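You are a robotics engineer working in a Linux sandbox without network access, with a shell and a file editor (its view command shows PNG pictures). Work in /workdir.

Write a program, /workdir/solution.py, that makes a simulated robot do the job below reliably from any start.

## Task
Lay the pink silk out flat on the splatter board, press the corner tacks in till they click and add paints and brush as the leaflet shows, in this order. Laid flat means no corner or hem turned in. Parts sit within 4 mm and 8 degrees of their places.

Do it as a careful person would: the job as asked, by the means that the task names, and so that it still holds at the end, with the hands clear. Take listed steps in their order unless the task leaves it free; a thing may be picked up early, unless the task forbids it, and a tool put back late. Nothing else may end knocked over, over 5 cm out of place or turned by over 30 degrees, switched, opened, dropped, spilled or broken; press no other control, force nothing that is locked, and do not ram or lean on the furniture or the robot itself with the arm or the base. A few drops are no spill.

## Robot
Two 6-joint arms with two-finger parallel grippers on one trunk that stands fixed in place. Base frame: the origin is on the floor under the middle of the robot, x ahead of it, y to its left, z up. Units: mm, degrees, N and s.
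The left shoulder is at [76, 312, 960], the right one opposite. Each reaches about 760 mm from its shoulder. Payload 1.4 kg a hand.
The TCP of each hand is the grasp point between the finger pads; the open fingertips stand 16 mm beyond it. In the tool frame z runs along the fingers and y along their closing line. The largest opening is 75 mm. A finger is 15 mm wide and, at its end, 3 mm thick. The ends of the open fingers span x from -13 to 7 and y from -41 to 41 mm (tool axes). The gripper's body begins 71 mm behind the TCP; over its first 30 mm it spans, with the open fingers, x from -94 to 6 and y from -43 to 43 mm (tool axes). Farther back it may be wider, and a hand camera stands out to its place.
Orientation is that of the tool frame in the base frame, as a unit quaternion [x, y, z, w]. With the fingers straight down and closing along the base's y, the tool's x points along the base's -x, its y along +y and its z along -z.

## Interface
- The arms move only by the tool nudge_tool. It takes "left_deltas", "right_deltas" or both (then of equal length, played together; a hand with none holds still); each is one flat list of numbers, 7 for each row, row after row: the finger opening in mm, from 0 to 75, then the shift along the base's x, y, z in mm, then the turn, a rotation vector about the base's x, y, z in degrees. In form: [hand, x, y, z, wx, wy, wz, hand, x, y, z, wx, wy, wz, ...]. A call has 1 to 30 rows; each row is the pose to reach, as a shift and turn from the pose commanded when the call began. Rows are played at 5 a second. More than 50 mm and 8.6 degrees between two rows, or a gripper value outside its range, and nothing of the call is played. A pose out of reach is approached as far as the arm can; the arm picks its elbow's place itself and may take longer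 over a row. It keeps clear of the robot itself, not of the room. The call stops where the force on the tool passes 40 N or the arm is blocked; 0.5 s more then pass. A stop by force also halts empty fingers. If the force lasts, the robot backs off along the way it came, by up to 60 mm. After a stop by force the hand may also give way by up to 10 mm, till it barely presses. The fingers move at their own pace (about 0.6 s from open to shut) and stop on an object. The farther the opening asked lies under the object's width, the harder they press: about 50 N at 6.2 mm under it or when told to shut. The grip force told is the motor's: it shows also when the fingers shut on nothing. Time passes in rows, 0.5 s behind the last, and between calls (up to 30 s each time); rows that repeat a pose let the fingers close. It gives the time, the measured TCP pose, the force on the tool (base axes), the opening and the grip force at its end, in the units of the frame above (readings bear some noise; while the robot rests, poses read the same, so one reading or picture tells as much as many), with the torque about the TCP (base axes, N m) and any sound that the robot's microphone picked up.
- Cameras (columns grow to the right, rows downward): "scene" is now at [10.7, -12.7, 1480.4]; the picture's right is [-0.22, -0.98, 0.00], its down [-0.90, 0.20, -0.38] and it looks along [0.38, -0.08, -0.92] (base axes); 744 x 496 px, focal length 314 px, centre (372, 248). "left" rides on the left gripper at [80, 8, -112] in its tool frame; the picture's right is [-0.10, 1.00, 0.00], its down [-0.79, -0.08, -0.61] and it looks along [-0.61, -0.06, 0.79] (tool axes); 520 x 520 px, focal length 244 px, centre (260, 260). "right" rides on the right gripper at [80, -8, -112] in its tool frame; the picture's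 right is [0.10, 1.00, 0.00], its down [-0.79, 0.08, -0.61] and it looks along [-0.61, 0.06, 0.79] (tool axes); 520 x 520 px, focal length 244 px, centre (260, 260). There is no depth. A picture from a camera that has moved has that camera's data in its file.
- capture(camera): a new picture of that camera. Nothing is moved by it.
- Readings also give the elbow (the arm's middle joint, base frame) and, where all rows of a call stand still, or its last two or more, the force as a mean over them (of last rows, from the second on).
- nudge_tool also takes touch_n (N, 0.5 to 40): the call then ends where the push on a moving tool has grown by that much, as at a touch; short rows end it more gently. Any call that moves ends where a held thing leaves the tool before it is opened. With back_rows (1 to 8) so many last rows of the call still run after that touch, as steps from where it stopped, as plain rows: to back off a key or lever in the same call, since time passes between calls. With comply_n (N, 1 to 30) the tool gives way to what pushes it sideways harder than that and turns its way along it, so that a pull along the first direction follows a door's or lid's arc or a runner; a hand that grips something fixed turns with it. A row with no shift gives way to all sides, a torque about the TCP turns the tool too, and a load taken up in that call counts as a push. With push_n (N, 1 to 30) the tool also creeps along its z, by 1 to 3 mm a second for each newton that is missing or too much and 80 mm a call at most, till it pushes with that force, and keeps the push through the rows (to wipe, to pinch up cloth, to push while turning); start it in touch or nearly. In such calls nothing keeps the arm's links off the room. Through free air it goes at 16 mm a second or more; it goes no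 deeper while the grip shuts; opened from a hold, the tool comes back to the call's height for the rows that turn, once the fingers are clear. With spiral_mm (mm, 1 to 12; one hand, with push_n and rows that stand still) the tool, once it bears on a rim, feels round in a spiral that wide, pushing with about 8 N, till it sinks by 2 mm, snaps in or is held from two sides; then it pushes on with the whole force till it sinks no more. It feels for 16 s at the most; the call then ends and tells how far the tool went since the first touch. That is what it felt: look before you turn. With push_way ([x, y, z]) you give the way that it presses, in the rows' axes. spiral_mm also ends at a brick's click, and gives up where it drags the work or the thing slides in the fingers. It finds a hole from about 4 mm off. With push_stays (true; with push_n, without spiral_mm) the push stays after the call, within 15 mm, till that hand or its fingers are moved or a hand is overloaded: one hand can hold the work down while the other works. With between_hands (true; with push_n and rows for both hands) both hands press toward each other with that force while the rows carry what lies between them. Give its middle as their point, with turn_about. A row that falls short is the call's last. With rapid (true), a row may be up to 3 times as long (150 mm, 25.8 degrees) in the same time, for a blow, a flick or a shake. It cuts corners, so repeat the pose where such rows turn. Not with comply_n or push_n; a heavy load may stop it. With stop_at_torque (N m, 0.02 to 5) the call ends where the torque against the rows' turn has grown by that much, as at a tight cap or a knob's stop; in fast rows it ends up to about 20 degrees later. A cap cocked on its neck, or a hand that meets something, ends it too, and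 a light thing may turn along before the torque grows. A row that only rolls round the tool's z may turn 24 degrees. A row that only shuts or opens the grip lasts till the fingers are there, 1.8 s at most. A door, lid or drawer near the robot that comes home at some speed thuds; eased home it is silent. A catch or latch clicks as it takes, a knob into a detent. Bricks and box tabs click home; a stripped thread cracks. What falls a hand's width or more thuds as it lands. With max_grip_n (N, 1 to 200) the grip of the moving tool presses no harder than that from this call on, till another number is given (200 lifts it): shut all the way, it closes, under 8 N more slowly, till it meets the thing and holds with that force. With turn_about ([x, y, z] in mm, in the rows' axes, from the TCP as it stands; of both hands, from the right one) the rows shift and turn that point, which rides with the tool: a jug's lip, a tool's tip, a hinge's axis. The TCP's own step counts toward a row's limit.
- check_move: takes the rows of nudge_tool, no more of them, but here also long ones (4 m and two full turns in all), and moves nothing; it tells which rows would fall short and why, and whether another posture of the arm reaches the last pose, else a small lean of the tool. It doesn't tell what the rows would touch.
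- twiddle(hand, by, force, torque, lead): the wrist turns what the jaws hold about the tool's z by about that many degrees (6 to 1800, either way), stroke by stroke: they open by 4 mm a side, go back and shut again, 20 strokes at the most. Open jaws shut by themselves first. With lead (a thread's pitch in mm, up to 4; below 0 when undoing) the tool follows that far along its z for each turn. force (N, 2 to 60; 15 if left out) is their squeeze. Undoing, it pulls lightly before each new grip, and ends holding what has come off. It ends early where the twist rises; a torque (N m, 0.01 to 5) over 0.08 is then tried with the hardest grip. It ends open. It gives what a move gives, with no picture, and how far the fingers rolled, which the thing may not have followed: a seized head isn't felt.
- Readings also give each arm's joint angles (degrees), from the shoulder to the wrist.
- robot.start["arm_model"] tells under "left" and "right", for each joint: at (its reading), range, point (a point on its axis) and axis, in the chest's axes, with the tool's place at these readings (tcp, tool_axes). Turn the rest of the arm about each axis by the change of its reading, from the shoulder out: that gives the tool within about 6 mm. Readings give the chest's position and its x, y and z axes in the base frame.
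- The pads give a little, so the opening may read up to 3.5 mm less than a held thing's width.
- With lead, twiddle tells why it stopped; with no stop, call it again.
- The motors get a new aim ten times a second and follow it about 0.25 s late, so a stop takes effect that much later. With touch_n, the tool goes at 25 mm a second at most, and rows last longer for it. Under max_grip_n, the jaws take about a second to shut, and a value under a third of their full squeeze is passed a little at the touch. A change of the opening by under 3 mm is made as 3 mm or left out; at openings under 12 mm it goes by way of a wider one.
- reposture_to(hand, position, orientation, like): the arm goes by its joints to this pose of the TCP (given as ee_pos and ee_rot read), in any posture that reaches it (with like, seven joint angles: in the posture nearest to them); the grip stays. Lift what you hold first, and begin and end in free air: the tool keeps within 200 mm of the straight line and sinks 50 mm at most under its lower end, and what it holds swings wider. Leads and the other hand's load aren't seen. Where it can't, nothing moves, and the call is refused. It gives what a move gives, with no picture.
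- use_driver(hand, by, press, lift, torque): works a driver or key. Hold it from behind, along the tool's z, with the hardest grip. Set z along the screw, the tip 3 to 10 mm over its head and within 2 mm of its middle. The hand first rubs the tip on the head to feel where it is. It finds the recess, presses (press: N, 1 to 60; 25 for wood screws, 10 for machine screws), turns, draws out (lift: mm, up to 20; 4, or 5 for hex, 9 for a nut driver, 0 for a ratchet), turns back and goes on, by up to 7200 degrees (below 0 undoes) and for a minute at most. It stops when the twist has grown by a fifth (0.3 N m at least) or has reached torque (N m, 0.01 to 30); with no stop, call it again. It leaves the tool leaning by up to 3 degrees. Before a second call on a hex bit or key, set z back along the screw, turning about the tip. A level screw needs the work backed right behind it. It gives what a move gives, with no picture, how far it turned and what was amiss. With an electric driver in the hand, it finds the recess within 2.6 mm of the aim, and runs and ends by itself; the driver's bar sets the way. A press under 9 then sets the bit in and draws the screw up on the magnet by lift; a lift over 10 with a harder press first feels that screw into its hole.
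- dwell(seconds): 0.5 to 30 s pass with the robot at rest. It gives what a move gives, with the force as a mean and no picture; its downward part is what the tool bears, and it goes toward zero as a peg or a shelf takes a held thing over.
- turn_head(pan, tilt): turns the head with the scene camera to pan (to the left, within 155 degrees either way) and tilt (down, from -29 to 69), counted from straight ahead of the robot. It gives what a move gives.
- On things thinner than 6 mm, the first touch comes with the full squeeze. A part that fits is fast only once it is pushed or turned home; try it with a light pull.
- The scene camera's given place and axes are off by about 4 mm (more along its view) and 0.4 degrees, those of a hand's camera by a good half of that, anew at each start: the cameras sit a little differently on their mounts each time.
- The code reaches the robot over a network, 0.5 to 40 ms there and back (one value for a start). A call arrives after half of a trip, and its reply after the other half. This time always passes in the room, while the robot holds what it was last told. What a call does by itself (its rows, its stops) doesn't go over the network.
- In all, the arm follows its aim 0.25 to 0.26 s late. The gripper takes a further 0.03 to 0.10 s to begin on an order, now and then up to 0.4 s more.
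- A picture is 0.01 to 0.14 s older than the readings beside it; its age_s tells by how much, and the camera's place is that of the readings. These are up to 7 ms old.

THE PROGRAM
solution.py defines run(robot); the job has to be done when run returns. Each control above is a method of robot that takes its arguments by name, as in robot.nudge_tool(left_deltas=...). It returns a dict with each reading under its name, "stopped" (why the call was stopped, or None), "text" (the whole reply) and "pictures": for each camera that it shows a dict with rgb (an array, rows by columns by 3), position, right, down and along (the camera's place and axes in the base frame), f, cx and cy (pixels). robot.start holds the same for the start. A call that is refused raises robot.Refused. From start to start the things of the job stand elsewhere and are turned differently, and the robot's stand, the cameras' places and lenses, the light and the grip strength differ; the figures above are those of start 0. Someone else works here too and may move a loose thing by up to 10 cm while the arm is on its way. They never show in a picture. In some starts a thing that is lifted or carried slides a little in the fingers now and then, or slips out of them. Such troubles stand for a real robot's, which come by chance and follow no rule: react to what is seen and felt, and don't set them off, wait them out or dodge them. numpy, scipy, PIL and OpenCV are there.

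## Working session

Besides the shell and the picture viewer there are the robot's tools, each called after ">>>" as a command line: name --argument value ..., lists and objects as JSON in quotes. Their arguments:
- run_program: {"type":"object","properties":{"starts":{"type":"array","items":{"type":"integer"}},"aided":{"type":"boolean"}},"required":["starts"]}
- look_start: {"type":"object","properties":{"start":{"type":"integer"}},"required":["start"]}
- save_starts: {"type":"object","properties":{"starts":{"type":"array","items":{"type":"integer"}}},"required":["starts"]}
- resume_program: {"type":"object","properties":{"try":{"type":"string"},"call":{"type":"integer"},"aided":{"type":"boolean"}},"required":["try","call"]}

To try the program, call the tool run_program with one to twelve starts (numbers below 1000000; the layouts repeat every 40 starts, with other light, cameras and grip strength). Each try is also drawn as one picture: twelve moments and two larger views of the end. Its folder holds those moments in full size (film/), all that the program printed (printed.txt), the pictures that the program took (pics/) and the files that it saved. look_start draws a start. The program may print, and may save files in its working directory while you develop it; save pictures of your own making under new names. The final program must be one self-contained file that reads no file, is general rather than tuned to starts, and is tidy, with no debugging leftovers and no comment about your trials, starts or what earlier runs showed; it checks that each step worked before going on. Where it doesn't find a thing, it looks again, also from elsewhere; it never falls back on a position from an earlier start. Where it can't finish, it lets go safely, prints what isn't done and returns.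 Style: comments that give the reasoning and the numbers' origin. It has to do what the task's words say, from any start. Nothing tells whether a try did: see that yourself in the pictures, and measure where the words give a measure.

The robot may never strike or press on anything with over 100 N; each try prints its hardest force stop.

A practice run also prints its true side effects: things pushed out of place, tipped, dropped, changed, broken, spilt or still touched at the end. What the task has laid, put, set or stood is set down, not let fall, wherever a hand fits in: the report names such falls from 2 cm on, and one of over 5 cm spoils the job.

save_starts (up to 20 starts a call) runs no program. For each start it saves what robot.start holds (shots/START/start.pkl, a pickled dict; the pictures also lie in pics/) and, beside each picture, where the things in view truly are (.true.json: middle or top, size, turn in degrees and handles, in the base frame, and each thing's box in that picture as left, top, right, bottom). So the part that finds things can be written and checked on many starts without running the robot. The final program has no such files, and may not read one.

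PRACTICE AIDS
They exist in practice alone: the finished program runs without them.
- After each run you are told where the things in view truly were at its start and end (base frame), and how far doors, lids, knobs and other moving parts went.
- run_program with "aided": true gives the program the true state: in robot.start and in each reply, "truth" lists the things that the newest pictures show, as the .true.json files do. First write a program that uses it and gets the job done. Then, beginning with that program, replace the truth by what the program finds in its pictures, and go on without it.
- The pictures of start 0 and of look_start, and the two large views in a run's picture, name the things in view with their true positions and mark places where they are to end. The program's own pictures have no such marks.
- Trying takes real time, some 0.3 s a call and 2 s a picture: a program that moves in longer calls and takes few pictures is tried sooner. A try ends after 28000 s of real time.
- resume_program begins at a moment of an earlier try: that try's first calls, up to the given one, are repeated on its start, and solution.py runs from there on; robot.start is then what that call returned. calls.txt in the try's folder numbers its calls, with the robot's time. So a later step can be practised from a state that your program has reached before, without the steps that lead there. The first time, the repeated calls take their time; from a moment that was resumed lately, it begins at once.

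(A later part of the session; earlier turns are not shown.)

```bash
cd /workdir; cat dev/src/50_room.py dev/src/55_robot.py
```

```text
# ---------------------------------------------------------------- the room

# Joint angles at which an arm waits: drawn in, high, and swung out of the head camera's way.
PARKED = {"left": vec(55, 0, 100, 75, 0, 0), "right": vec(-55, 0, 100, 75, 0, 0)}
# From this far up a hand comes down on a part; it clears the 40 mm pots, and the camera sees the whole part.
HOVER = 50.0
# The spot of the fingers' ends (tool frame) that touches first.
TIP = vec(4, 0, FINGERTIP)
# The edge of the fingers' slide (tool frame) that is lowest when the hand leans back.
SLIDE_EDGE = grid([-94], (-43, 0, 43), [-71])
# The fingers open this much wider than what they take.
GAPE = 19.0
# The leaflet stands 265 mm high on the table.
LEAFLET_TOP = 250.0
# The middle of what the hand leaves free in its camera's picture, in tool axes.
CLEAR_SIGHT = unit(vec(-0.25, 0, 1))
# What setting a part down and taking it again costs, on the scale of Room.costs, where an easy pose has 2.
REGRIP = 6.0
# The joint limits and the balls that stand for the hand have this margin (degrees, mm), to be used as a last resort.
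MARGIN = 3.0
# How far each part sinks into its seat before it bears on it. A tack then goes 1 mm more as it clicks.
SEAT_DEPTH = {TACK: 10.5, POT: 10.5, BRUSH: 29.5}


def joint_line(a, b):
    """Rows from a to b in joint space, eased at both ends and short enough for nudge_tool with friction added."""
    p, R = forward(np.linspace(a, b, 21))
    count = int(20 * max(norm(np.diff(p, axis=0)).max() / 38, norm(rotvec(R[1:] @ inverse(R[:-1]))).max() / 6.3)) + 1
    return a + np.outer(np.r_[np.arange(0.5, count), count] / count, b - a)


def grasps(part):
    """Ways to hold the part, as its poses in the tool frame, each with a cost.

    Leaning forward is cheaper than back, as the part then shows in front of the camera.
    """
    for height, spot, _, leans, cost in part.shape.holds:
        for lean in leans:
            axis = -vec(sin(lean), 0, cos(lean))
            yield part.at(spot - height * axis, axis), cost + abs(lean - 10) / 40 + (lean < 0)


def holding(held, place, spins):
    """Hand poses, spun about the part's axis, that put the held part in this place."""
    R = frame_about(place.axis) @ rot("z", spins) @ frame_about(held.axis).T
    return place.foot - R @ held.foot, R


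def nearest_hold(held, place, R):
    """Of those poses, the one that is turned least from R."""
    axis = R @ held.axis
    R = turn(unit(np.cross(axis, place.axis)) * angle_between(axis, place.axis)) @ R
    return place.foot - R @ held.foot, R


class Room:
    """What stands where, and how the arms get about among it."""

    def __init__(self, arms):
        self.arms = arms
        middle, axes = sum(arm.base for arm in arms) / 2, arms[0].axes
        # The plate that both arms stand on, as the head's and the hands' cameras show it.
        self.plate = Solid(middle + axes @ (-60, 0, -130), (160, 428, 40), axes)
        self.fixtures = [Solid((0, 0, TABLE - 500), (2000, 2000, 500)),
                         Solid((0, (STRIP_END - BOARD_HALF) / 2, -50), (BOARD_HALF, (STRIP_END + BOARD_HALF) / 2, 50))]
        self.holder = Solid(HOLDER - HOLDER_HALF * UP, [HOLDER_HALF] * 3)
        self.block, self.rest, self.loose, self.placed = [], [], [], []
        self.bare = self.to_leaflet = None
        self.tried = []

    def chart(self, views):
        """Find the bare table, the leaflet and the tack block."""
        likeness, seen = WORK_AREA.layers(views, "table")
        on_table = WORK_AREA.points[..., 2] == TABLE
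        bare = (blur((likeness * seen).max(0), 1) > 0.5) & on_table
        self.bare = WORK_AREA.depth(bare)
        # Behind the board, whatever hides a patch of table wider than two pots counts as the leaflet.
        hidden = grow(shrink(~bare & (WORK_AREA.points[..., 0] > BOARD_HALF + 15), 13), 14)
        leaflet = np.any(blobs(hidden, 1500) + [~on_table & bare], 0)
        self.to_leaflet = cv2.distanceTransform(np.uint8(~leaflet), cv2.DIST_L2, 5).clip(0, 200) * WORK_AREA.step
        wood = shrink((WORK_AREA.votes(views, "wood", 18) > 0.4) & on_table, 2)
        for patch in blobs(wood, 400)[:1]:
            corners = WORK_AREA.place(cv2.boxPoints(cv2.minAreaRect(np.float32(pixels_of(grow(patch, 2))))))
            sides = np.diff(corners[:3, :2], axis=0)
            self.block = [Solid((*corners.mean(0)[:2], TABLE), (*norm(sides) / 2, 18), rot("z", bearing(sides[0])))]

    def note_rest(self, brush):
        """A brush that lies well off the table is on its rest, whose notches hold it 33 and 117 mm from its end."""
        if not self.rest and brush.centre[2] > ground(brush.centre) + 10:
            axes = rot("z", bearing(brush.axis))
            self.rest = [Solid((*(brush.foot + along * brush.axis)[:2], TABLE), half, axes)
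                         for along, half in ((33, (6, 15, 15)), (117, (6, 15, 15)), (75, (50, 16, 4)))]

    def is_wedged(self, part):
        """Whether a tack sticks in the block's wood. In its holes, 28 mm off the middle each way, it stands loose."""
        return any(abs(abs((part.foot - block.centre) @ block.axes)[:2] - 28).max() > 6
                   for block in self.block if part.axis[2] > 0.95 and block.distance(vec(*part.foot[:2], TABLE)) < -8)

    def nearer(self, part):
        return min(self.arms, key=lambda arm: norm(arm.base - part.centre))

    def other(self, arm):
        return self.arms[arm is self.arms[0]]

    def mask(self, view, own=None):
        """Tell the view what the robot itself hides, and what else may stand before a part."""
        uv = np.dstack(np.indices(view.free.shape)[::-1])
        hidden = np.any([(self.plate.distance(view.on_level(uv, level)) < 6) & (view.p[2] > level)
                         for level in self.plate.centre[2] + self.plate.half[2] * vec(-1, 0, 1)], 0)
        rays = np.float32(view.rays(uv))
        for arm in self.arms:
            if arm is not own:
                (centres,), radii = arm.balls(arm.q[None], arm.width)
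                for offset, radius in zip(np.float32(centres - view.p), radii + 2):
                    hidden |= rays @ offset > np.sqrt(max(offset @ offset - radius ** 2, 0))
        view.free[hidden] = 0
        view.solids = self.fixtures + [self.holder] + self.block

    def clearance(self, arm, q, opening, ignore=None, held=None, alone=False):
        """At n joint readings: mm left to the table and board, and mm left to everything else.

        With `alone`, the other arm is left out, as it will make way.
        """
        centres, radii = arm.balls(q, opening)
        if held:
            p, R = arm.pose(q)
            along = held.foot + np.outer(np.linspace(0.1, 0.9, 7) * held.shape.length, held.axis)
            centres = np.concatenate([centres, p[:, None] + along @ inverse(R)], 1)
            radii = np.r_[radii, [held.shape.radius] * len(along)]
        below = np.min([(solid.distance(centres) - radii).min(1) for solid in self.fixtures], 0)
        pixels = np.clip(WORK_AREA.pixel(centres), 0, vec(*self.to_leaflet.shape[::-1]) - 1)
        gaps = [np.maximum(sample(self.to_leaflet, pixels), centres[..., 2] - LEAFLET_TOP)]
        middle = centres.mean((0, 1))
        extent = norm(centres - middle).max() + 100
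        parts = [part.solid() for part in self.loose + self.placed if part is not ignore]
        gaps += [solid.distance(centres) for solid in [self.plate, self.holder] + self.block + self.rest + parts
                 if solid.distance(middle) < extent]
        if not alone:
            gaps.append(self.other(arm).distance(centres))
        return below, np.minimum((np.min(gaps, 0) - radii).min(1), arm.guard_gap(q, opening))

    def route(self, arm, goal, ignore=None):
        """Joint rows to the goal: straight if that is clear, else by the shortest detour that is."""
        def vias(q):
            p, R = arm.pose(q)
            drawn_in = np.r_[q[0], PARKED[arm.name][1:5], q[5]]
            shifted = arm.joints(p + np.array([(0, 0, 50), (0, 0, 120), (70, 0, 40), (-70, 0, 40)]), R[None])
            return [q, *shifted[joint_room(shifted) > 0], *(q + share * (drawn_in - q) for share in (0.25, 0.5, 1))]

        def gap(path):
            return np.min(self.clearance(arm, path, max(arm.width, arm.opening), ignore, arm.held))

        # Moving fast, the hand strays by up to 10 mm; where an end of the way is tighter, that has to do.
        enough, best = min(18.0, gap(np.array([arm.q, goal])) - 2), (-np.inf, None)
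        ways = [np.array([arm.q, a, b, goal]) for a in vias(arm.q) for b in vias(goal)]
        for way in sorted(ways, key=lambda way: norm(np.diff(way, axis=0)).sum()):
            path = np.vstack([joint_line(a, b) for a, b in zip(way, way[1:]) if norm(a - b) > 0] + [goal])
            best = max(best, (gap(path), path), key=lambda entry: entry[0])
            if best[0] >= enough:
                break
        if best[0] < min(enough, 5):
            raise Trouble(f"no clear way for the {arm.name} arm")
        return best[1]

    def costs(self, arm, p, R, opening, ignore=None, alone=True):
        """How awkward each hand pose is, with the way down to it; infinite if it can't be had."""
        q = arm.joints(p + away(R) * vec(0, HOVER / 2, HOVER)[:, None, None], R)
        room = joint_room(q).min(0)
        cost, fits = np.full(len(p), np.inf), room > -MARGIN
        if fits.any():
            q = q[:, fits]
            gaps = np.reshape(self.clearance(arm, q.reshape(-1, 6), opening, ignore, alone=alone), (2, 3, -1)).min(1)
            left = np.vstack([room[fits], gaps]).T
            tight = ((12, 6, 30) / (np.maximum(left, 0) + (2, 2, 1))).sum(1) + 40 * np.maximum(1 - left.min(1), 0)
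            twist = (q[0, :, 4] / 60) ** 2 + (q[0, :, 5] / 110) ** 2
            # With the elbow under 35 degrees, a millimetre outward swings it so far that the hand bobs up and down.
            stretch = (np.maximum(45 - q[..., 2].min(0), 0) / 3) ** 2
            cost[fits] = np.where(left.min(1) > -MARGIN, tight + twist + stretch, np.inf)
        return cost

    def handiest(self, arm, spots, R=None, opening=0, alone=True):
        """Cost and axes of the least awkward way, of these or of all, to have the fingertips at the spots."""
        if R is None:
            R = tool(*grid(np.arange(-90, 91, 30) + bearing(spots[0] - arm.base), np.arange(5, 60, 9)).T)
        cost = sum(self.costs(arm, spot + 8 * UP - R @ TIP, R, opening, alone=alone) for spot in spots)
        # The more the fingers lean, the more they skid as they press.
        cost = cost + (angle_between(R[:, :, 2], -UP) / 20) ** 2
        return cost.min(), R[cost.argmin()]

    def best_pose(self, arm, held, place, ignore=None, ask=False):
        """The least awkward hand pose that has the held part in this place: cost, position, axes.

        With `ask` the hand is about to go there.
        """
        p, R = holding(held, place, np.arange(0, 360, 5 if ask else 10))
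        cost = self.costs(arm, p, R, held.girth + GAPE, ignore)
        if held.shape is TACK and ground(place.foot) == 0:
            # The robot's guard goes by the command, which lies far beyond the hand while it presses with 24 N.
            q = arm.joints(p, R)
            cost += np.clip(3 - arm.guard_gap(q - 24 * levers(q) @ UP / STIFFNESS, held.girth), 0, 40) / 3
        if ground(place.foot) == 0:
            # The slide must not come down on the board before the part is home. A grip that is 5 degrees off
            # lowers it by 10 mm, and the wrist that bends as a tack is pressed by as much again.
            slide, wanted = p[:, None] + SLIDE_EDGE @ inverse(R), 20 if held.shape is TACK else 10
            cost += 3 * np.maximum(wanted - (slide[..., 2] - ground(slide)).min(1), 0)
        # The robot's guard is known only to within 5 mm, so it has the last word.
        while ask and cost.min() < np.inf and arm.objection(p[cost.argmin()], R[cost.argmin()]):
            cost[cost.argmin()] = np.inf
        return cost.min(), p[cost.argmin()], R[cost.argmin()]

    def stopovers(self, part, arm):
        """Places where this arm could set the part down on its way, to change hands or grip."""
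        spots = WORK_AREA.points[::4, ::4].reshape(-1, 3)
        # With its fingers straight down, a hand reaches the table from about 200 to 490 mm off its arm's base.
        spots = spots[abs(norm((spots - arm.base)[:, :2]) - 345) < 145]

        def roomiest(axis, count):
            place = part.resting(0 * UP, axis, TABLE)
            along = np.linspace(-0.5, 0.5, 9)
            points = spots[:, None] + np.outer(along * part.shape.length, axis)
            free = np.min([sample(self.bare, WORK_AREA.pixel(points))] +
                          [other.solid().distance(points + 20 * UP) for other in self.loose], 0) - part.shape.radius
            # Its middle needs room for the fingers, its ends only for themselves.
            free = np.where(free.min(1) > 5, (free + 60 * abs(along)).min(1), 0)
            for _ in range(count):
                if free.max() > 12:
                    spot = spots[free.argmax()]
                    free[norm(spots - spot) < 70] = 0
                    yield place.at(place.foot + (*spot[:2], 0), axis)

        if part.shape is POT:
            # One that lies with its lid away from the robot has to be turned round before a hand can set it up.
            ways = range(0, 360, 45) if part.axis[2] < 0.5 else ()
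            return [*roomiest(UP, 8), *(place for way in ways for place in roomiest(heading(way), 2))]
        if part.shape is BRUSH:
            return [place for way in range(0, 360, 30) for place in roomiest(heading(way), 2)]
        # A tack stands safely in an empty hole or leans on the table. One that has fallen over may
        # only get as far up as 55 degrees, from where it tips back onto its pin.
        holes = [part.at(hole - SEAT_DEPTH[TACK] * UP) for hole in HOLES.values()
                 if all(norm(hole - other.centre) > 45 for other in self.loose + self.placed)]
        tilt = TACK_TILTS[0] if part.axis[2] > 0.5 else 55
        return holes + [place for way in range(0, 360, 60)
                        for place in roomiest(sin(tilt) * heading(way) + cos(tilt) * UP, 3)]

    def plan(self, part, goal):
        """The least awkward way to get the part to the goal: its cost, and arm, grasp and end of its first leg."""
        def failures(arm, held):
            """What has been tried on this part in vain costs more each time, so that the next go is another."""
            return sum(2 + 6 * (angle_between(held.axis, grasp.axis) < 17) for hand, grasp, centre in self.tried
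                       if hand is arm and norm(centre - part.centre) < 25)

        arms, holds, handy = zip(*[(arm, held, (cost + failures(arm, held)) / 2)
                                   for arm in self.arms for held, cost in grasps(part)])

        def rate(place, so_far, lift=0.0):
            place = place.at(place.foot + lift * UP, place.axis)
            return np.array([cost + self.best_pose(arm, held, place, part)[0] if cost < np.inf else cost
                             for arm, held, cost in zip(arms, holds, so_far)])

        take, put = rate(part, handy), rate(goal, handy)
        if self.is_wedged(part):
            # The nearer hand is better kept free to hold the block down.
            take += [3 * REGRIP * (arm is self.nearer(part)) for arm in arms]
        options = [(take + put, goal)]
        for hand in self.arms if (take + put).min() > 3 * REGRIP else []:
            own = np.where([arm is hand for arm in arms], take, np.inf)
            for stop in self.stopovers(part, hand) if own.min() < np.inf else []:
                # Leaning fingers meet the table just before the thin brush does, which is near enough to let it go.
                first = rate(stop, own, 2.5 * (part.shape is BRUSH))
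                if first.min() < np.inf:
                    # Where the goal is still out of reach from there, a further stopover may lead on.
                    options.append((first + REGRIP + min(rate(stop, put).min(), 200), stop))
        costs, place = min(options, key=lambda option: option[0].min())
        return costs.min(), arms[costs.argmin()], holds[costs.argmin()], place

    def viewpoints(self, arm, aim, distance, yaw=0, lean=10, roll=0):
        """Joint angles from which the hand's camera sees the aim; first those about as far off and turned as wished."""
        toward = bearing(aim - arm.base)
        choices = grid(np.arange(-90, 91, 15) + toward, np.arange(-34, 76, 8), np.arange(-60, 61, 30) + roll,
                       (0, 80, 160))
        R, farther = tool(*choices.T[:3]), choices[:, 3]
        sight = apply(R, CLEAR_SIGHT)
        q = arm.joints(aim - R @ arm.mount - (distance + farther)[:, None] * sight, R)
        cost = norm(rotvec(R @ tool(toward + yaw, lean, roll).T)) + 100 / (abs(joint_room(q)) + 1) + farther / 6
        # A line of sight that grazes the robot's plate loses the near side of the table behind it.
        passing = self.plate.distance(aim - vec(110, 130, 150)[:, None, None] * sight).min(0)
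        cost += 1.5 * np.maximum(70 - passing, 0)
        q = q[np.argsort(cost)]
        q = q[joint_room(q) > 2][:600]
        # Looking needs no tight spots.
        q = q[np.min(self.clearance(arm, q, WIDE_OPEN), 0) > 35] if len(q) else q
        holder = self.other(arm)
        if len(q) and holder.held:
            # The hand that is watched will go down, and its command as far again when it presses.
            centres, radii = arm.balls(q, WIDE_OPEN)
            q = q[np.min([holder.distance(centres + depth * UP) - radii for depth in (HOVER, 2 * HOVER)], (0, 2)) > 30]
        if len(q) and holder.held:
            # The line of sight to the part should clear that hand, its wrist and the board by 12 degrees.
            foot, along = holder.held.moved(*holder.pose()).foot, np.arange(45, 240, 15)[:, None]
            ways = unit(arm.camera(q, arm.slack, arm.errors)[0] - foot)
            gaps = np.minimum(holder.distance(foot + along[..., None] * ways), along * ways[:, 2])
            q = q[np.argsort(-np.minimum(atan2(gaps, along).min(0), 12), kind="stable")]
        return q

# --------------------------------------------------------------- the robot

# Views of the board with the joints well spread, to fit an arm's errors: aim, distance, yaw, lean, roll.
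CALIBRATION = (((-20, 60), 290, 0, 5, 0), ((0, 120), 260, 25, 20, -40), ((-40, 0), 240, -30, 15, 50),
               ((20, 60), 250, 0, 40, 0), ((-60, 100), 240, -60, 25, 20), ((-60, -40), 240, 60, 25, -20))


class Robot:
    """Both arms and the head, looking and moving about the room."""

    def __init__(self, robot):
        self.link = Link(robot)
        self.left, self.right = self.arms = [Arm(self.link, name) for name in HANDS]
        self.head = self.head_gain = self.room = None

    def find_board(self):
        for arm in self.arms:
            arm.follow(joint_line(arm.q, PARKED[arm.name]))
        for pan, tilt in ((0, 58), (-20, 52), (20, 52)):
            self.link.call("turn_head", pan=pan, tilt=tilt)
            view = View(self.link.picture("scene"))
            p, R = view.p, view.R
            origin, axes = search_board(view)
            view.p, view.R = axes.T @ (p - origin), axes.T @ R
            if track_board(view, np.diag([40, 40, 30, 0.3, 0.3, 4.0]) ** 2):
                break
        else:
            raise Trouble("the splatter board is not to be seen")
        self.head = (view.p, view.R)
        axes = rot("z", rotvec(view.R @ R.T)[2])
        for arm in self.arms:
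            arm.base, arm.axes = view.p + axes @ (arm.base - p), axes
        self.room = Room(self.arms)
        self.room.chart([self.overview()])

    def calibrate(self, arm):
        for aim, distance, yaw, lean, roll in CALIBRATION:
            self.look_at(arm, vec(*aim, 0), distance, arm.side * yaw, lean, arm.side * roll)
        if len(arm.sightings) < 3:
            raise Trouble(f"the {arm.name} hand's camera does not find the board")
        arm.calibrated = True

    def overview(self):
        view = View(self.link.picture("scene"), *self.head)
        self.room.mask(view)
        view.balance(self.head_gain)
        self.head_gain = view.gain
        return view

    def look(self, arm):
        parts = self.room.loose + self.room.placed + [a.held.moved(*a.pose()) for a in self.arms if a.held]
        view = arm.look([self.room.holder.corners()] + [part.solid().corners() for part in parts])
        self.room.mask(view, arm)
        return view

    def look_at(self, arm, aim, distance, *posture):
        """A list with the view, or an empty one if the hand can't get there."""
        arm.opening = WIDE_OPEN
        for q in self.room.viewpoints(arm, aim, distance, *posture)[:60:20]:
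            with suppress(Trouble):
                self.travel(arm, q)
                return [self.look(arm)]
        return []

    def travel(self, arm, q, ignore=None):
        for _ in range(2):
            if arm.follow(self.room.route(arm, q, ignore)):
                return
        raise Trouble(f"the {arm.name} arm was stopped on its way")

    def press_on(self, arm, spot, R, opening, force):
        """Set the fingertips down on this spot and bear on it with so many newtons."""
        p, arm.opening = spot - R @ TIP, opening
        self.travel(arm, arm.joints(p + HOVER * UP, R))
        self.look(arm)  # tells the arm where exactly it is
        arm.move(p + 8 * UP, R, step=15)
        arm.settle(p + 5 * UP, R, 1.5)
        arm.touching, arm.push = True, -force * UP
        arm.move(p + UP, R, step=1.5)

    def ease(self, arm):
        """Take the push off without moving the part."""
        p, R = arm.pose()
        # The readings sink by 0.15 mm for each newton while the hand stays where it is.
        rows, arm.push = np.tile(arm.joints(p - 0.15 * arm.push, R), (2 + int(norm(arm.push) / 4), 1)), 0 * UP
        arm.follow(rows)

    def lift(self, arm):
        """Take the hand off what it touches."""
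        self.ease(arm)
        arm.move(arm.pose()[0] + 15 * UP, step=6)
        arm.touching = False
        # Drawing back a little as it rises keeps a stretched arm within its reach.
        back = heading(bearing(arm.base - arm.pose()[0])) * (arm.q[2] < 50)
        arm.move(arm.pose()[0] + 35 * UP + 12 * back)

    def withdraw(self):
        """After a mishap: open the empty hands that are down at the work and lift them off it."""
        for arm in self.arms:
            with suppress(Trouble):
                if arm.pose()[0][2] < 100 and not arm.held:
                    self.ease(arm)
                    arm.grip(min(arm.width + GAPE, WIDE_OPEN))
                    self.lift(arm)

    def park(self, arm):
        if abs(arm.q - PARKED[arm.name]).max() > 3:
            self.travel(arm, PARKED[arm.name])
```

```bash
cd /workdir; cat dev/src/70_assembly.py dev/src/80_job.py
```

```text
# ------------------------------------------------- tacks, paints and brush

# Places that between them show the table beside the wooden strip, and others for the rest of the work area.
SURVEY = ((-130, 290), (-120, 450), (30, 450), (180, 370), (40, 300))
WIDER_SURVEY = ((-100, 140), (80, 120), (80, -90), (-80, -90))
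# Newtons on a tack, step by step, so that it gets no more than it needs. Push fits take up to about 25,
# and the joints' friction swallows up to 10 more.
PRESSES = (8, 12, 15, 18, 21, 24, 27, 30, 33, 36)
# Newtons on the tack block and on a tack that is wedged in it. Half of the first would tip the block.
HOLD_DOWN, PULL = 24.0, 8.0
# Twice round a circle of 1 mm radius, from its middle and back there.
STIRRING = heading(np.arange(0, 721, 45)) * np.minimum(np.hanning(17) * 3, 1)[:, None]
# If a part misses its seat twice, the pictures put it a little off. Then the aim goes round, a seat's play away.
AIMS = np.vstack([np.zeros((2, 3)), 2.5 * heading(vec(0, 120, 240, 60, 180, 300))])
# A part that has slid in the fingers may read this much off its width, as a tack's neck is thinner than its head.
SLID = 7.0
# So many goes at one seat are enough to try both hands and several grasps.
ROUNDS = 8
# Within each step of the leaflet, the far seats come first, so that no hand has to reach over what is done.
GOALS = ([Part(TACK, "teal", HOLES[k] - SEAT_DEPTH[TACK] * UP) for k in ((1, -1), (-1, -1), (1, 1), (-1, 1))] +
         [Part(POT, colour, well - SEAT_DEPTH[POT] * UP) for colour, well in reversed(WELLS.items())] +
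         [Part(BRUSH, "white", HOLDER - SEAT_DEPTH[BRUSH] * UP)])


def without_ring(goal, view):
    """A pot's ring has its colour and might pass for its outline."""
    view = copy(view)
    view.free = view.free.copy()
    if goal.shape is POT:
        view.hide(WELLS[goal.colour] + RING * heading(np.arange(0, 360, 15)), 1)
    return view


def is_seated(goal, views):
    """Whether the views show the part in its seat, within the task's 4 mm and 8 degrees."""
    # From straight above, nothing of a pot shows outside its ring; with the ring in sight, the fit has to be better.
    for least, shown in ((PLAIN, [without_ring(goal, view) for view in views]), (0.6, views)):
        seen = goal.fit(shown, 3, 4, (5, 3, 2))
        log("seated", seen)
        if seen.quality > least and norm(seen.centre - goal.centre) < 4 and angle_between(seen.axis, UP) < 8:
            return True
    return False


class Assembly:
    """Finding the small parts and putting them in their seats."""

    def __init__(self, robot):
        self.robot, self.room = robot, robot.room
        self.surveys = 0
        self.taken = None  # the part that was last picked up, as it lay, and the axes of the hand that took it

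    def survey(self):
        """Look over the table and note all loose parts. Later surveys look from other sides, and on the board too."""
        robot, room = self.robot, self.room
        twist = (0, 30, -30)[self.surveys % 3]
        for arm in robot.arms:
            robot.park(arm)
        views = [robot.overview()]
        for aim in WIDER_SURVEY if self.surveys else ():
            views += robot.look_at(robot.right, vec(*aim, 0), 280, twist, 10, twist)
        robot.park(robot.right)
        for aim in SURVEY:
            views += robot.look_at(robot.left, vec(*aim, TABLE), 260, twist, 5, twist)
        room.chart(views)
        known = room.loose + room.placed
        for goal in room.placed + self.missing()[:1] if self.surveys else ():
            if goal not in room.placed or not is_seated(goal, views):
                views += self.check_seat(goal)
        self.surveys += 1
        kinds = [(TACK, "teal"), (BRUSH, "white")] + [(POT, colour) for colour in WELLS]
        found = [part for shape, colour in kinds for part in self.loose_parts(views, shape, colour)]
        # What does not show at all may still be where it was, so the arms keep clear of that place.
        names = [part.name for part in found]
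        room.loose = found + [copy(part) for part in known if part.name not in names and not self.is_placed(part)]
        for part in found:
            log("found", part)
            if part.shape is BRUSH:
                room.note_rest(part)

    def close_views(self, part):
        """Views from two sides, by the nearer hand."""
        robot = self.robot
        arm = self.room.nearer(part)
        robot.park(self.room.other(arm))
        return [view for side in (-40, 40) for view in robot.look_at(arm, part.centre, 230, side, 10)]

    def check_seat(self, goal):
        """Settle from close by whether a seat has its part. Gives the views."""
        views, placed = self.close_views(goal), self.room.placed
        seated = is_seated(goal, views)
        if goal in placed and views and not seated:
            placed.remove(goal)
            self.room.loose.append(goal)
        # No picture tells whether a tack has clicked.
        elif goal not in placed and seated and goal.shape is not TACK:
            placed.append(goal)
        log("seat checked", goal.name, len(views), seated)
        return views

    def is_placed(self, part):
        # Seen from one side only, a seated tack may be put 30 mm off along the line of sight.
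        return any(norm(part.centre - done.centre) < (36 if part.name == done.name else 25)
                   for done in self.room.placed)

    def loose_parts(self, views, shape, colour):
        return [part for part in find_parts(views, shape, colour) if not self.is_placed(part)] if views else []

    def examine(self, part):
        """Look at a loose part closely and bring its place up to date."""
        views = self.close_views(part)
        seen = min(self.loose_parts(views, part.shape, part.colour), default=None,
                   key=lambda other: norm(other.centre - part.centre))
        log("examined", len(views), seen, seen and seen.centre - part.centre)
        others = [other for other in self.room.loose if other is not part and other.name == part.name]
        if not seen or any(norm(seen.centre - other.centre) < 30 for other in others):
            raise Trouble(f"the {part.name} is no longer where it was")
        if seen.shape is POT and seen.axis[2] < 0.25:
            seen = max(seen, seen.at(2 * seen.centre - seen.foot, -seen.axis), key=lambda pot: pot.seam(views))
        part.foot, part.axis = seen.foot, seen.axis

    def check_grip(self, arm, held, slack=SLID):
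        # The pads give, so the opening reads about 1.5 mm under the part's width.
        if arm.width < 3 or abs(arm.width + 1.5 - held.girth) > slack:
            raise Trouble(f"the {held.name} is not properly in the fingers")

    def pick(self, arm, part, held):
        robot, room = self.robot, self.room
        robot.park(room.other(arm))
        p, R = self.pose_for(arm, held, part)
        arm.opening = held.girth + GAPE
        robot.travel(arm, arm.joints(p + HOVER * away(R), R))
        # Two looks on the way down: the part may have been moved, and the last millimetre counts.
        for height, within in ((HOVER, 3), (22, 1)):
            arm.settle(p + height * away(R), R, within)
            view = robot.look(arm)
            for other in room.loose + room.placed:
                if norm(other.centre - view.p) < norm(part.centre - view.p) - 20:
                    view.hide(np.vstack(other.pieces), 3)
            if view.sees(np.vstack(part.pieces)).mean() < 0.2:
                continue  # a pot or the robot's plate is in the way; the grip will tell
            seen = part.fit([view], (8, 8, 1), 2 if part.shape is TACK else (0.5, 0.5, 2))
            log("before pick", seen, seen.foot - part.foot)
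            if seen.quality < PLAIN - 0.1:  # so close and aslant, glints take more of the silhouette
                raise Trouble(f"the {part.name} is no longer where it was")
            # One picture tells the way to a part well, but a pixel of its width is 3 mm of its distance.
            ray = unit(seen.centre - view.p)
            farther = ray @ (seen.centre - part.centre)
            part.foot, part.axis = seen.foot + ray * (np.clip(farther, -2, 2) - farther), seen.axis
            p, R = nearest_hold(held, part, R)
        arm.move(p, R, step=8)
        arm.settle(p, R, 1)
        wedged = room.is_wedged(part) and self.hold_block(room.other(arm), part)
        arm.grip(0)
        log("gripped", arm.width, arm.pose()[0] - p, part)
        self.check_grip(arm, held, 4.0)
        room.loose.remove(part)
        arm.held, self.taken = part.seen_from(*arm.pose()), (part, R)
        if wedged:
            self.work_loose(arm)
        else:
            # Straight up until a pin is out of its hole, or the brush out of its notches.
            arm.move(p + 16 * UP, R, step=6)
        arm.move(p + HOVER * away(R), R, step=15)
        self.check_grip(arm, arm.held)

    def hold_block(self, arm, part):
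        """The light block would come up with a tack that sticks in it. True if this hand now holds it down."""
        (block,) = self.room.block
        spots = block.centre + grid(*[np.linspace(-0.75, 0.75, 7)] * 2, [1]) * block.half @ block.axes.T
        # Held between the tack and its own middle, the block does not tip.
        for spot in sorted(spots, key=lambda spot: norm(spot - (block.centre + part.foot) / 2)):
            cost, R = self.room.handiest(arm, [spot], alone=False)
            if cost < 5 * REGRIP:
                log("hold block", spot, cost, angle_between(R[:, 2], -UP), (part.foot - block.centre) @ block.axes)
                self.robot.press_on(arm, spot, R, 0, HOLD_DOWN)
                return True
        return False

    def work_loose(self, arm):
        """Stir the held tack under a pull till the block lets it go, and take the other hand off that."""
        robot, (p, R), rise = self.robot, arm.pose(), 0.0
        arm.touching = True
        # The head creeps in the fingers as the pin does in the wood, so after 18 mm it is gripped anew.
        for radius in np.minimum(np.linspace(2.5, 6, 45), 3.5):
            arm.push = PULL * UP
            arm.follow(arm.joints(p + rise * UP + radius * STIRRING, R))
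            rise = arm.pose()[0][2] - p[2]
            log("rise", rise, arm.force, arm.held.moved(*arm.pose()))
            if rise > 18:
                break
        robot.ease(arm)
        # Once the pin is out, the soft arm springs up by 25 mm or more.
        if rise < 25:
            self.release(arm)
        robot.lift(self.room.other(arm))
        robot.park(self.room.other(arm))
        arm.touching = False
        if not arm.held:
            raise Trouble("the tack sticks in its block")

    def pose_for(self, arm, held, place):
        cost, p, R = self.room.best_pose(arm, held, place, ignore=place, ask=True)
        if cost == np.inf:
            raise Trouble(f"the {arm.name} hand has no room to handle the {held.name}")
        return p, R

    def sight_held(self, arm, goal, watcher):
        """Measure how the part sits in the fingers. Its own hand's camera can't tell depth; the watcher's can."""
        self.check_grip(arm, arm.held)
        views = [without_ring(goal, self.robot.look(hand)) for hand in (arm, watcher) if hand]
        seen = arm.held.moved(*arm.pose()).fit_in_hand(views)
        log("held", seen, arm.width, len(views))
        if seen.quality > PLAIN:
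            arm.held = seen.seen_from(*arm.pose())

    def set_down(self, arm, p, R):
        """Go down to this pose and 4 mm on, so that the part surely bears. False if it is held up on the way."""
        arm.touching, arm.push = True, 0 * UP
        arm.follow(arm.line(p - 4 * UP, R, step=3))
        log("set down", arm.pose()[0] - p, arm.force, arm.held.moved(*arm.pose()))
        return arm.pose()[0][2] - p[2] < 5

    def lower(self, arm, goal, depth):
        """Let the part down into a seat of this depth. False if it is held up on the way."""
        p, R = nearest_hold(arm.held, goal, arm.pose()[1])
        if not depth:
            return self.set_down(arm, p, R)
        for height in (7, 3):
            arm.move(p + (depth + height) * UP, R, step=3)
        arm.settle(vec(*p[:2], arm.pose()[0][2] - 0.5), R, 1.5)
        arm.touching = True
        # The arm gives about 1 mm to the newton, so stages of 8 mm press on a rim only lightly.
        for height in np.linspace(depth, 0, int(depth / 8) + 2)[1:]:
            arm.push = -2 * UP
            arm.follow(arm.line(p + height * UP, R, step=3))  # a stop at the touch is no mishap
            for radius in (2, 3.5, 0):
                lag = arm.pose()[0][2] - p[2] - height
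                if lag < 3:
                    break
                if not radius:
                    return False
                # Friction can hold it on the seat's bevel; stirring lets it slide in.
                log("stir", height, lag, arm.held.moved(*arm.pose()))
                arm.push = -4 * UP
                arm.follow(arm.joints(p + (height + lag - 3) * UP + radius * STIRRING, R))
                arm.follow(arm.line(p + height * UP, R, step=3))
        log("down", arm.pose()[0] - p, arm.force, arm.held.moved(*arm.pose()))
        return True

    def place(self, arm, goal):
        """Carry the held part to a seat or stopover and set it down, still holding it. Gives the hand that watches."""
        robot, room = self.robot, self.room
        mouth = HOLDER[2] if norm((goal.foot - HOLDER)[:2]) < 5 else ground(goal.foot)
        depth = max(mouth - goal.foot[2], 0)
        above = goal.at(goal.foot + depth * UP, goal.axis)
        p, R = nearest_hold(arm.held, above, self.pose_for(arm, arm.held, goal)[1])
        robot.travel(arm, arm.joints(p + (HOVER - depth) * UP, R))
        self.check_grip(arm, arm.held)
        watcher = room.other(arm)
        if not robot.look_at(watcher, above.foot + 25 * UP, 240, 0, 45):
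            watcher = None
        self.sight_held(arm, goal, watcher)
        for aim in AIMS:
            p, R = nearest_hold(arm.held, above, R)
            # Setting the part upright swings the arm, maybe too near the watcher to go down and press.
            if watcher and "other arm" in arm.objection(p - 30 * UP, R):
                robot.park(watcher)
                watcher = None
            arm.move(p + 12 * UP, R, step=10)
            arm.touching = False
            self.sight_held(arm, goal, watcher)
            p, R = nearest_hold(arm.held, above, R)
            arm.move(p + aim + 5 * UP, R, step=4)
            arm.settle(p + aim + 2 * UP, R)
            if self.lower(arm, goal.at(goal.foot + aim, goal.axis), depth):
                self.check_grip(arm, arm.held)
                return watcher
            arm.push = 0 * UP
        arm.move(p + 12 * UP, R, step=10)
        raise Trouble(f"the {goal.name} does not go into its seat")

    def press_home(self, arm, clicks):
        """Press the held tack, harder and harder, until more than so many clicks have been heard."""
        (x, y, _), R = arm.pose()
        for force in PRESSES:
            arm.push = -force * UP
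            whole = arm.follow(np.tile(arm.joints(vec(x, y, arm.pose()[0][2] - 1), R), (3, 1)))
            if arm.link.clicks > clicks or not whole:
                break
        log("pressed", force, arm.force, arm.link.clicks > clicks, arm.held.moved(*arm.pose()))

    def release(self, arm):
        self.robot.ease(arm)
        p, R = arm.pose()
        arm.grip(arm.held.girth + GAPE)
        # The fingers slip off a standing brush sideways, and off anything else upward.
        out = -R[:, 2] if arm.held.shape is BRUSH else away(R)
        arm.held = None
        arm.move(p + 25 * out, R, step=10)
        arm.touching = False
        arm.move(p + HOVER * out, R)

    def bring(self, goal):
        """One go at getting such a part into its seat, by way of stopovers if need be."""
        robot, room = self.robot, self.room
        parts = [part for part in room.loose if part.name == goal.name]
        if not parts:
            raise Trouble(f"no loose {goal.name} is to be seen")
        # One that lies on the seat has to be used, or it would be in the way.
        parts = [part for part in parts if norm(part.centre - goal.centre) < 45] or parts
        parts = [part for part in parts if not part.stuck] or parts
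        part = parts[0] if len(parts) == 1 else min(parts, key=lambda one: room.plan(one, goal)[0] - 10 * one.quality)
        for _ in range(4):
            self.examine(part)
            if part.stuck:
                # It is left alone: it would come free with a jerk, far harder than the 100 N that are allowed.
                raise Stuck(f"the {part.name} is stuck in the table")
            cost, arm, held, place = room.plan(part, goal)
            log("plan", cost, arm.name, atan2(-held.axis[0], -held.axis[2]), place.centre, place.axis)
            if cost == np.inf:
                break
            room.tried.append((arm, held, part.centre))
            self.pick(arm, part, held)
            clicks = robot.link.clicks
            watcher = self.place(arm, place)
            if place is goal and goal.shape is TACK:
                self.press_home(arm, clicks)
            self.release(arm)
            part = place.at(place.foot, place.axis)
            room.loose.append(part)
            if place is goal:
                home = goal.shape is not TACK or robot.link.clicks > clicks
                if not home or not is_seated(goal, [robot.look(hand) for hand in (arm, watcher) if hand]):
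                    raise Trouble(f"the {goal.name} is not home in its seat")
                room.loose.remove(part)
                return
        raise Trouble(f"no hand can take the {goal.name} to its place")

    def put_back(self, arm):
        """Set the held part down where it was taken, or, if it is a tack that stood upright, on a free spot."""
        robot, room, (part, R) = self.robot, self.room, self.taken
        if part.shape is TACK and part.axis[2] > 0.95:
            # Set down on its point, it may go into the table and stick there. Leaning on its disc, it doesn't.
            poses = [room.best_pose(arm, arm.held, stop) + (stop,)
                     for stop in room.stopovers(part, arm) if stop.axis[2] < 0.95]
            _, _, R, part = min(poses + [(10 * REGRIP, None, R, part)], key=lambda pose: pose[0])
        p, R = nearest_hold(arm.held, part, R)
        if norm(arm.pose()[0] - p) > HOVER + 5 or part is not self.taken[0]:
            robot.lift(arm)
            robot.park(room.other(arm))
            robot.travel(arm, arm.joints(p + HOVER * away(R), R))
        arm.move(p + 16 * UP, R, step=15)
        self.set_down(arm, p, R)
        self.release(arm)
        room.loose.append(part)

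    def recover(self):
        """Get the hands empty and clear."""
        for arm in self.robot.arms:
            if arm.held and arm.width > 3:
                self.put_back(arm)
            arm.held = None
        self.robot.withdraw()

    def missing(self):
        return [goal for goal in GOALS if goal not in self.room.placed]

    def assemble(self, laying):
        """Seat the parts in turn. A last survey has to show that they and the silk are all still in place."""
        rounds, troubles = [], [Trouble("a part does not stay in its seat")]
        # A part that is stuck gets a second look, to be sure; more goes would not free it.
        while rounds.count(len(self.missing())) < ROUNDS and sum(isinstance(one, Stuck) for one in troubles) < 2:
            rounds.append(len(self.missing()))
            try:
                self.recover()
                self.survey()
                laying.keep()
                if not self.missing():
                    return
                for goal in self.missing():
                    self.bring(goal)
                    self.room.placed.append(goal)
            except Trouble as trouble:
                log("TROUBLE", trouble)
                troubles.append(trouble)
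        self.recover()
        raise troubles[-1]


# ------------------------------------------------------------------ the job

def run(robot):
    robot, assembly = Robot(robot), None
    try:
        robot.find_board()
        for arm in robot.arms:
            robot.calibrate(arm)
            robot.park(arm)
        laying = Laying(robot)
        laying.lay()
        assembly = Assembly(robot)
        log("snap", assembly)
        assembly.assemble(laying)
        print("The splatter board is set up.")
    except Trouble as trouble:
        undone = [goal.name for goal in assembly.missing()] if assembly else ["silk", "tacks", "paints", "brush"]
        print(f"Stopped, as {trouble}. Not done: {', '.join(undone) or 'the last check'}.")
    for arm in robot.arms if robot.room else ():
        with suppress(Trouble):
            robot.park(arm)
```

```bash
cd /workdir; cat dev/src/60_silk.py; for s in 7 16; do echo == $s; grep -nE "INJECT|TROUBLE" runs/057_start$s/out.txt | cut -c1-220; done
```

```text
# ---------------------------------------------------------- laying the silk

# Pictures brighter than this burn out both silk and board.
GLARE = 1.08
# Fingers that start less than 40 mm apart raise no fold. They pinch just inside a corner and close across
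# one hem: a slanting pinch would draw the corner into a cone and roll a hem under.
PINCH, FROM_HEM, FROM_SIDE = 42.0, 29.0, 16.0
# Pressed on with so many newtons, the silk goes with the fingers and slips on the board.
DRAG = 6.0
# The pinched corner's way to the near left of the square: x, y, height and the hand's yaw. The silk swings
# in behind that corner; this bow leaves it about square to the board.
DRAWING = ((50, -110, 45, 45), (35, 20, 45, 60), (-52, 88, 35, 78), (-52, 86, 6, 78))
# While it is smoothed, the silk stays off the wells and the leaflet and does not hang far over the board's edges.
SILK_BOUNDS = vec(-172, -190, 0), vec(168, 172, 0)


class Laying:
    """Getting the silk onto the board, flat and square."""

    def __init__(self, robot):
        self.robot, self.room = robot, robot.room
        self.nudged = None              # the corner that was just moved a little
        self.losses = np.zeros((4, 2))  # what such a move at each corner is known to miss
        self.doubtful = False           # whether the head's picture alone may mislead

    def inspect(self):
        """The silk as the head sees it or, if that is dazzled or in doubt, as the hands do too."""
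        robot = self.robot
        for arm in robot.arms:
            robot.park(arm)
        views = [robot.overview()]
        if self.doubtful or views[0].gain.max() > GLARE:
            for arm in robot.arms:
                for aim, twist in (((0, 30, 0), 0), ((0, -60, 0), 40), ((-40, -150, 0), -30), ((-40, -330, 0), 0)):
                    views += robot.look_at(arm, vec(*aim), 340, twist, 10, twist)
                robot.park(arm)
        silk = Silk(views)
        log("silk", silk)
        return silk

    def carry(self, arm, spot, yaw, step=20.0):
        """Take the pinched fold to this spot, leaning out no more than the reach demands."""
        outward = np.cross(heading(bearing(spot - arm.base)), UP)
        for lean in range(8, 70, 4):
            R = turn(lean * outward) @ tool(yaw)
            room = joint_room(arm.line(spot - R @ TIP, R))
            if room[-1] > 12 and room.min() > 3:
                break
        arm.move(spot - R @ TIP, R, step)
        # A single fold reads 1.5 mm or more.
        if arm.width < 0.7:
            raise Trouble("the silk is not in the fingers")
        return R

    def draw(self, silk):
        """Pinch a corner and draw the silk across the board by it. It mostly unfolds as it trails."""
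        arm, choices = self.robot.right, []
        for corner in silk.corners() + [Corner(silk.centre, heading(-120), 20)]:
            spot = corner.place + FROM_SIDE * corner.hem + FROM_HEM * np.cross(UP, corner.hem)
            spot[2] = ground(spot)
            turns = grid(bearing(corner.hem) + vec(180, 0), (0, 15, 30))
            cost, R = self.room.handiest(arm, [spot], tool(*turns.T), PINCH)
            # The corner that is already at the near left need not be drawn over the rest.
            choices.append((cost / 3 + corner.flaw + angle_between(spot - silk.centre, QUARTERS[1]) / 30, spot, R))
        cost, spot, R = min(choices, key=lambda choice: choice[0])
        if cost == np.inf:
            raise Trouble("the silk is out of reach")
        self.robot.press_on(arm, spot, R, PINCH, DRAG)
        arm.grip(0)
        log("pinch", spot, bearing(-R[:, 0]), arm.width)
        arm.push = 0 * UP
        arm.move(spot - R @ TIP + 6 * UP, R, step=3)
        arm.touching = False
        if spot[1] < -120:
            way = [(*spot[:2], 45, 55)]
        else:
            # From the board it is lifted till it hangs free and let down at the right, to get the same run.
            way = [(*spot[:2], 300, 45), (0, -260, 300, 45), (30, -220, 170, 45)]
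        for *spot, yaw in way + list(DRAWING):
            R = self.carry(arm, vec(*spot), yaw, step=min(20, spot[2]))
        arm.touching, arm.push = True, -DRAG * UP
        arm.move(vec(*spot[:2], 1) - R @ TIP, R, step=3)
        # The hand leans, so it opens with only its near finger on the silk, which then draws the pinched fold out.
        arm.opening, finger = PINCH, TIP - (0, np.sign(R[2, 1]) * PINCH / 2, 0)
        arm.move(vec(-62, 90, 1) - R @ finger, R, step=3)
        arm.move(vec(-95, 110, 1) - R @ finger, R, step=5)
        self.robot.lift(arm)

    def slide(self, spot, shift):
        """Put shut fingers on the silk at this spot and draw it along, without leaving the board."""
        spot, end = np.clip([spot, spot + shift], 12 - BOARD_HALF, BOARD_HALF - 12) * (1, 1, 0)
        self.nudged = None
        choices = [(*self.room.handiest(arm, [spot, end]), arm) for arm in self.robot.arms]
        cost, R, arm = min(choices, key=lambda choice: choice[0])
        if cost == np.inf:
            raise Trouble("no hand reaches that part of the silk")
        self.robot.press_on(arm, spot, R, 0, DRAG)
        # The first millimetre or so is lost in the gears' play and the cloth's stretch.
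        goal = aim = vec(*(arm.pose()[0] + end - spot + 1.3 * unit(shift))[:2], 1 - (R @ TIP)[2])
        # Friction holds the soft arm back; what is still missing is added to the aim.
        for _ in range(5):
            arm.move(aim, R, step=5)
            missing = (goal - arm.pose()[0]) * (1, 1, 0)
            if missing @ unit(shift) < 0.7:
                break
            aim = aim + 0.8 * missing
        log("slid", arm.name, spot[:2], shift[:2])
        self.robot.lift(arm)

    def smooth(self, silk):
        """Draw the silk along its shorter diagonal: folds straighten, and a flap under the trailing end unrolls."""
        ends = silk.lacks > silk.lacks.max() - 1e-6
        a, b = silk.tips[~ends]
        middle, reach = (a + b) / 2, min(14 + silk.lacks.max() / 2, 45)
        low, high = (bound - extreme(silk.outline, 0) for bound, extreme in zip(SILK_BOUNDS, (np.min, np.max)))
        shifts = np.clip(QUARTERS[ends] * reach - middle, low, high)
        k = (shifts * QUARTERS[ends]).sum(1).argmax()
        # Drawn from the line between its two good tips, it does not swing round. 30 mm in, the fingers
        # also have any flap at this end under them, and don't roll that further.
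        way = unit(np.cross(a - b, UP))
        way *= np.sign(way @ QUARTERS[ends][k])
        self.slide(silk.outline[angle_between(silk.outline - middle, way).argmin()] - 30 * way, shifts[k])

    def straighten(self, silk):
        """Draw the corner that falls shortest out to its place. Pushing might raise a fold."""
        short = silk.shortfalls
        # Landing and lifting, the soft arm drags the silk by a few mm, and at one corner always the same way.
        if self.nudged is not None:
            self.losses[self.nudged] = np.clip(self.losses[self.nudged] + 0.7 * short[self.nudged], -5, 5)
        k = norm(np.maximum(short, 0)).argmax()
        shift = QUARTERS[k] * vec(*short[k] + self.losses[k], 0)
        self.slide(silk.tips[k] + 30 * unit(silk.centre - silk.tips[k]), shift)
        self.nudged = k if norm(short[k]) < 8 else None

    def lay(self):
        """Work on the silk until it is seen to fill the square."""
        least, idle = np.inf, 0
        for count in range(60):
            silk = self.inspect()
            # Within 1.5 mm is the aim; the longer that takes, the more of the 4 mm allowed will do.
            flat, placed = silk.lacks.max() < 8, abs(silk.shortfalls).max() < min(1.5 + count / 20, 2.7)
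            if placed and silk.miss < 7:
                return
            # A bulge between well placed corners may be the lamp's glare on the board. 20 moves mostly do the job.
            if (placed or count > 20) and not self.doubtful:
                self.doubtful = True
                continue
            try:
                # Once a tack is in, the silk can only be slid about under it.
                if (idle > 4 or abs(silk.centre[:2]).max() > 90) and not self.room.placed:
                    least, idle = np.inf, 0
                    self.draw(silk)
                elif flat and not placed:
                    self.straighten(silk)
                else:
                    idle = 0 if silk.lacks.max() < least - 3 else idle + 1
                    least = min(least, silk.lacks.max())
                    self.smooth(silk)
            except Trouble as trouble:
                log("trouble", trouble)
                self.robot.withdraw()
        raise Trouble("the silk does not lie flat in the square")

    def keep(self):
        """Lay the silk anew if the head and the hands agree that it has been moved by nearly the 4 mm allowed."""
        for _ in range(2):
            silk = self.inspect()
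            if abs(silk.shortfalls).max() < 3.7 and silk.miss < 10:
                return
            self.doubtful = True
        self.lay()


== 7
82:[463 656s] TROUBLE the right arm was stopped
146:[689 967s] INJECT 8 8 <blue pot [ -3.9 198.7  58.2] tilt 0@33 q0.00 err [ 0.1  0.7 -1.8] t1>
147:[692 970s] TROUBLE the blue pot is not properly in the fingers
162:[728 1040s] TROUBLE the blue pot is no longer where it was
177:[759 1107s] TROUBLE the blue pot is no longer where it was
192:[790 1178s] TROUBLE the blue pot is no longer where it was
207:[821 1245s] TROUBLE the blue pot is no longer where it was
222:[852 1314s] TROUBLE the blue pot is no longer where it was
237:[883 1387s] TROUBLE the blue pot is no longer where it was
254:[923 1474s] TROUBLE the blue pot is no longer where it was
269:[960 1548s] TROUBLE the blue pot is no longer where it was
== 16
72:[365 566s] TROUBLE the left arm was stopped on its way
120:[547 806s] INJECT 5 13 <black pot [ 40.7 216.9  97. ] tilt 0@-14 q0.00 err [ 0.7 -0.1 -1. ] t1>
121:[550 811s] TROUBLE the black pot is not properly in the fingers
144:[624 936s] TROUBLE the black pot is no longer where it was
159:[655 1002s] TROUBLE the black pot is no longer where it was
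174:[686 1073s] TROUBLE the black pot is no longer where it was
189:[717 1139s] TROUBLE the black pot is no longer where it was
204:[748 1207s] TROUBLE the black pot is no longer where it was
219:[779 1281s] TROUBLE the black pot is no longer where it was
234:[810 1350s] TROUBLE the black pot is no longer where it was
249:[841 1418s] TROUBLE the black pot is no longer where it was
```

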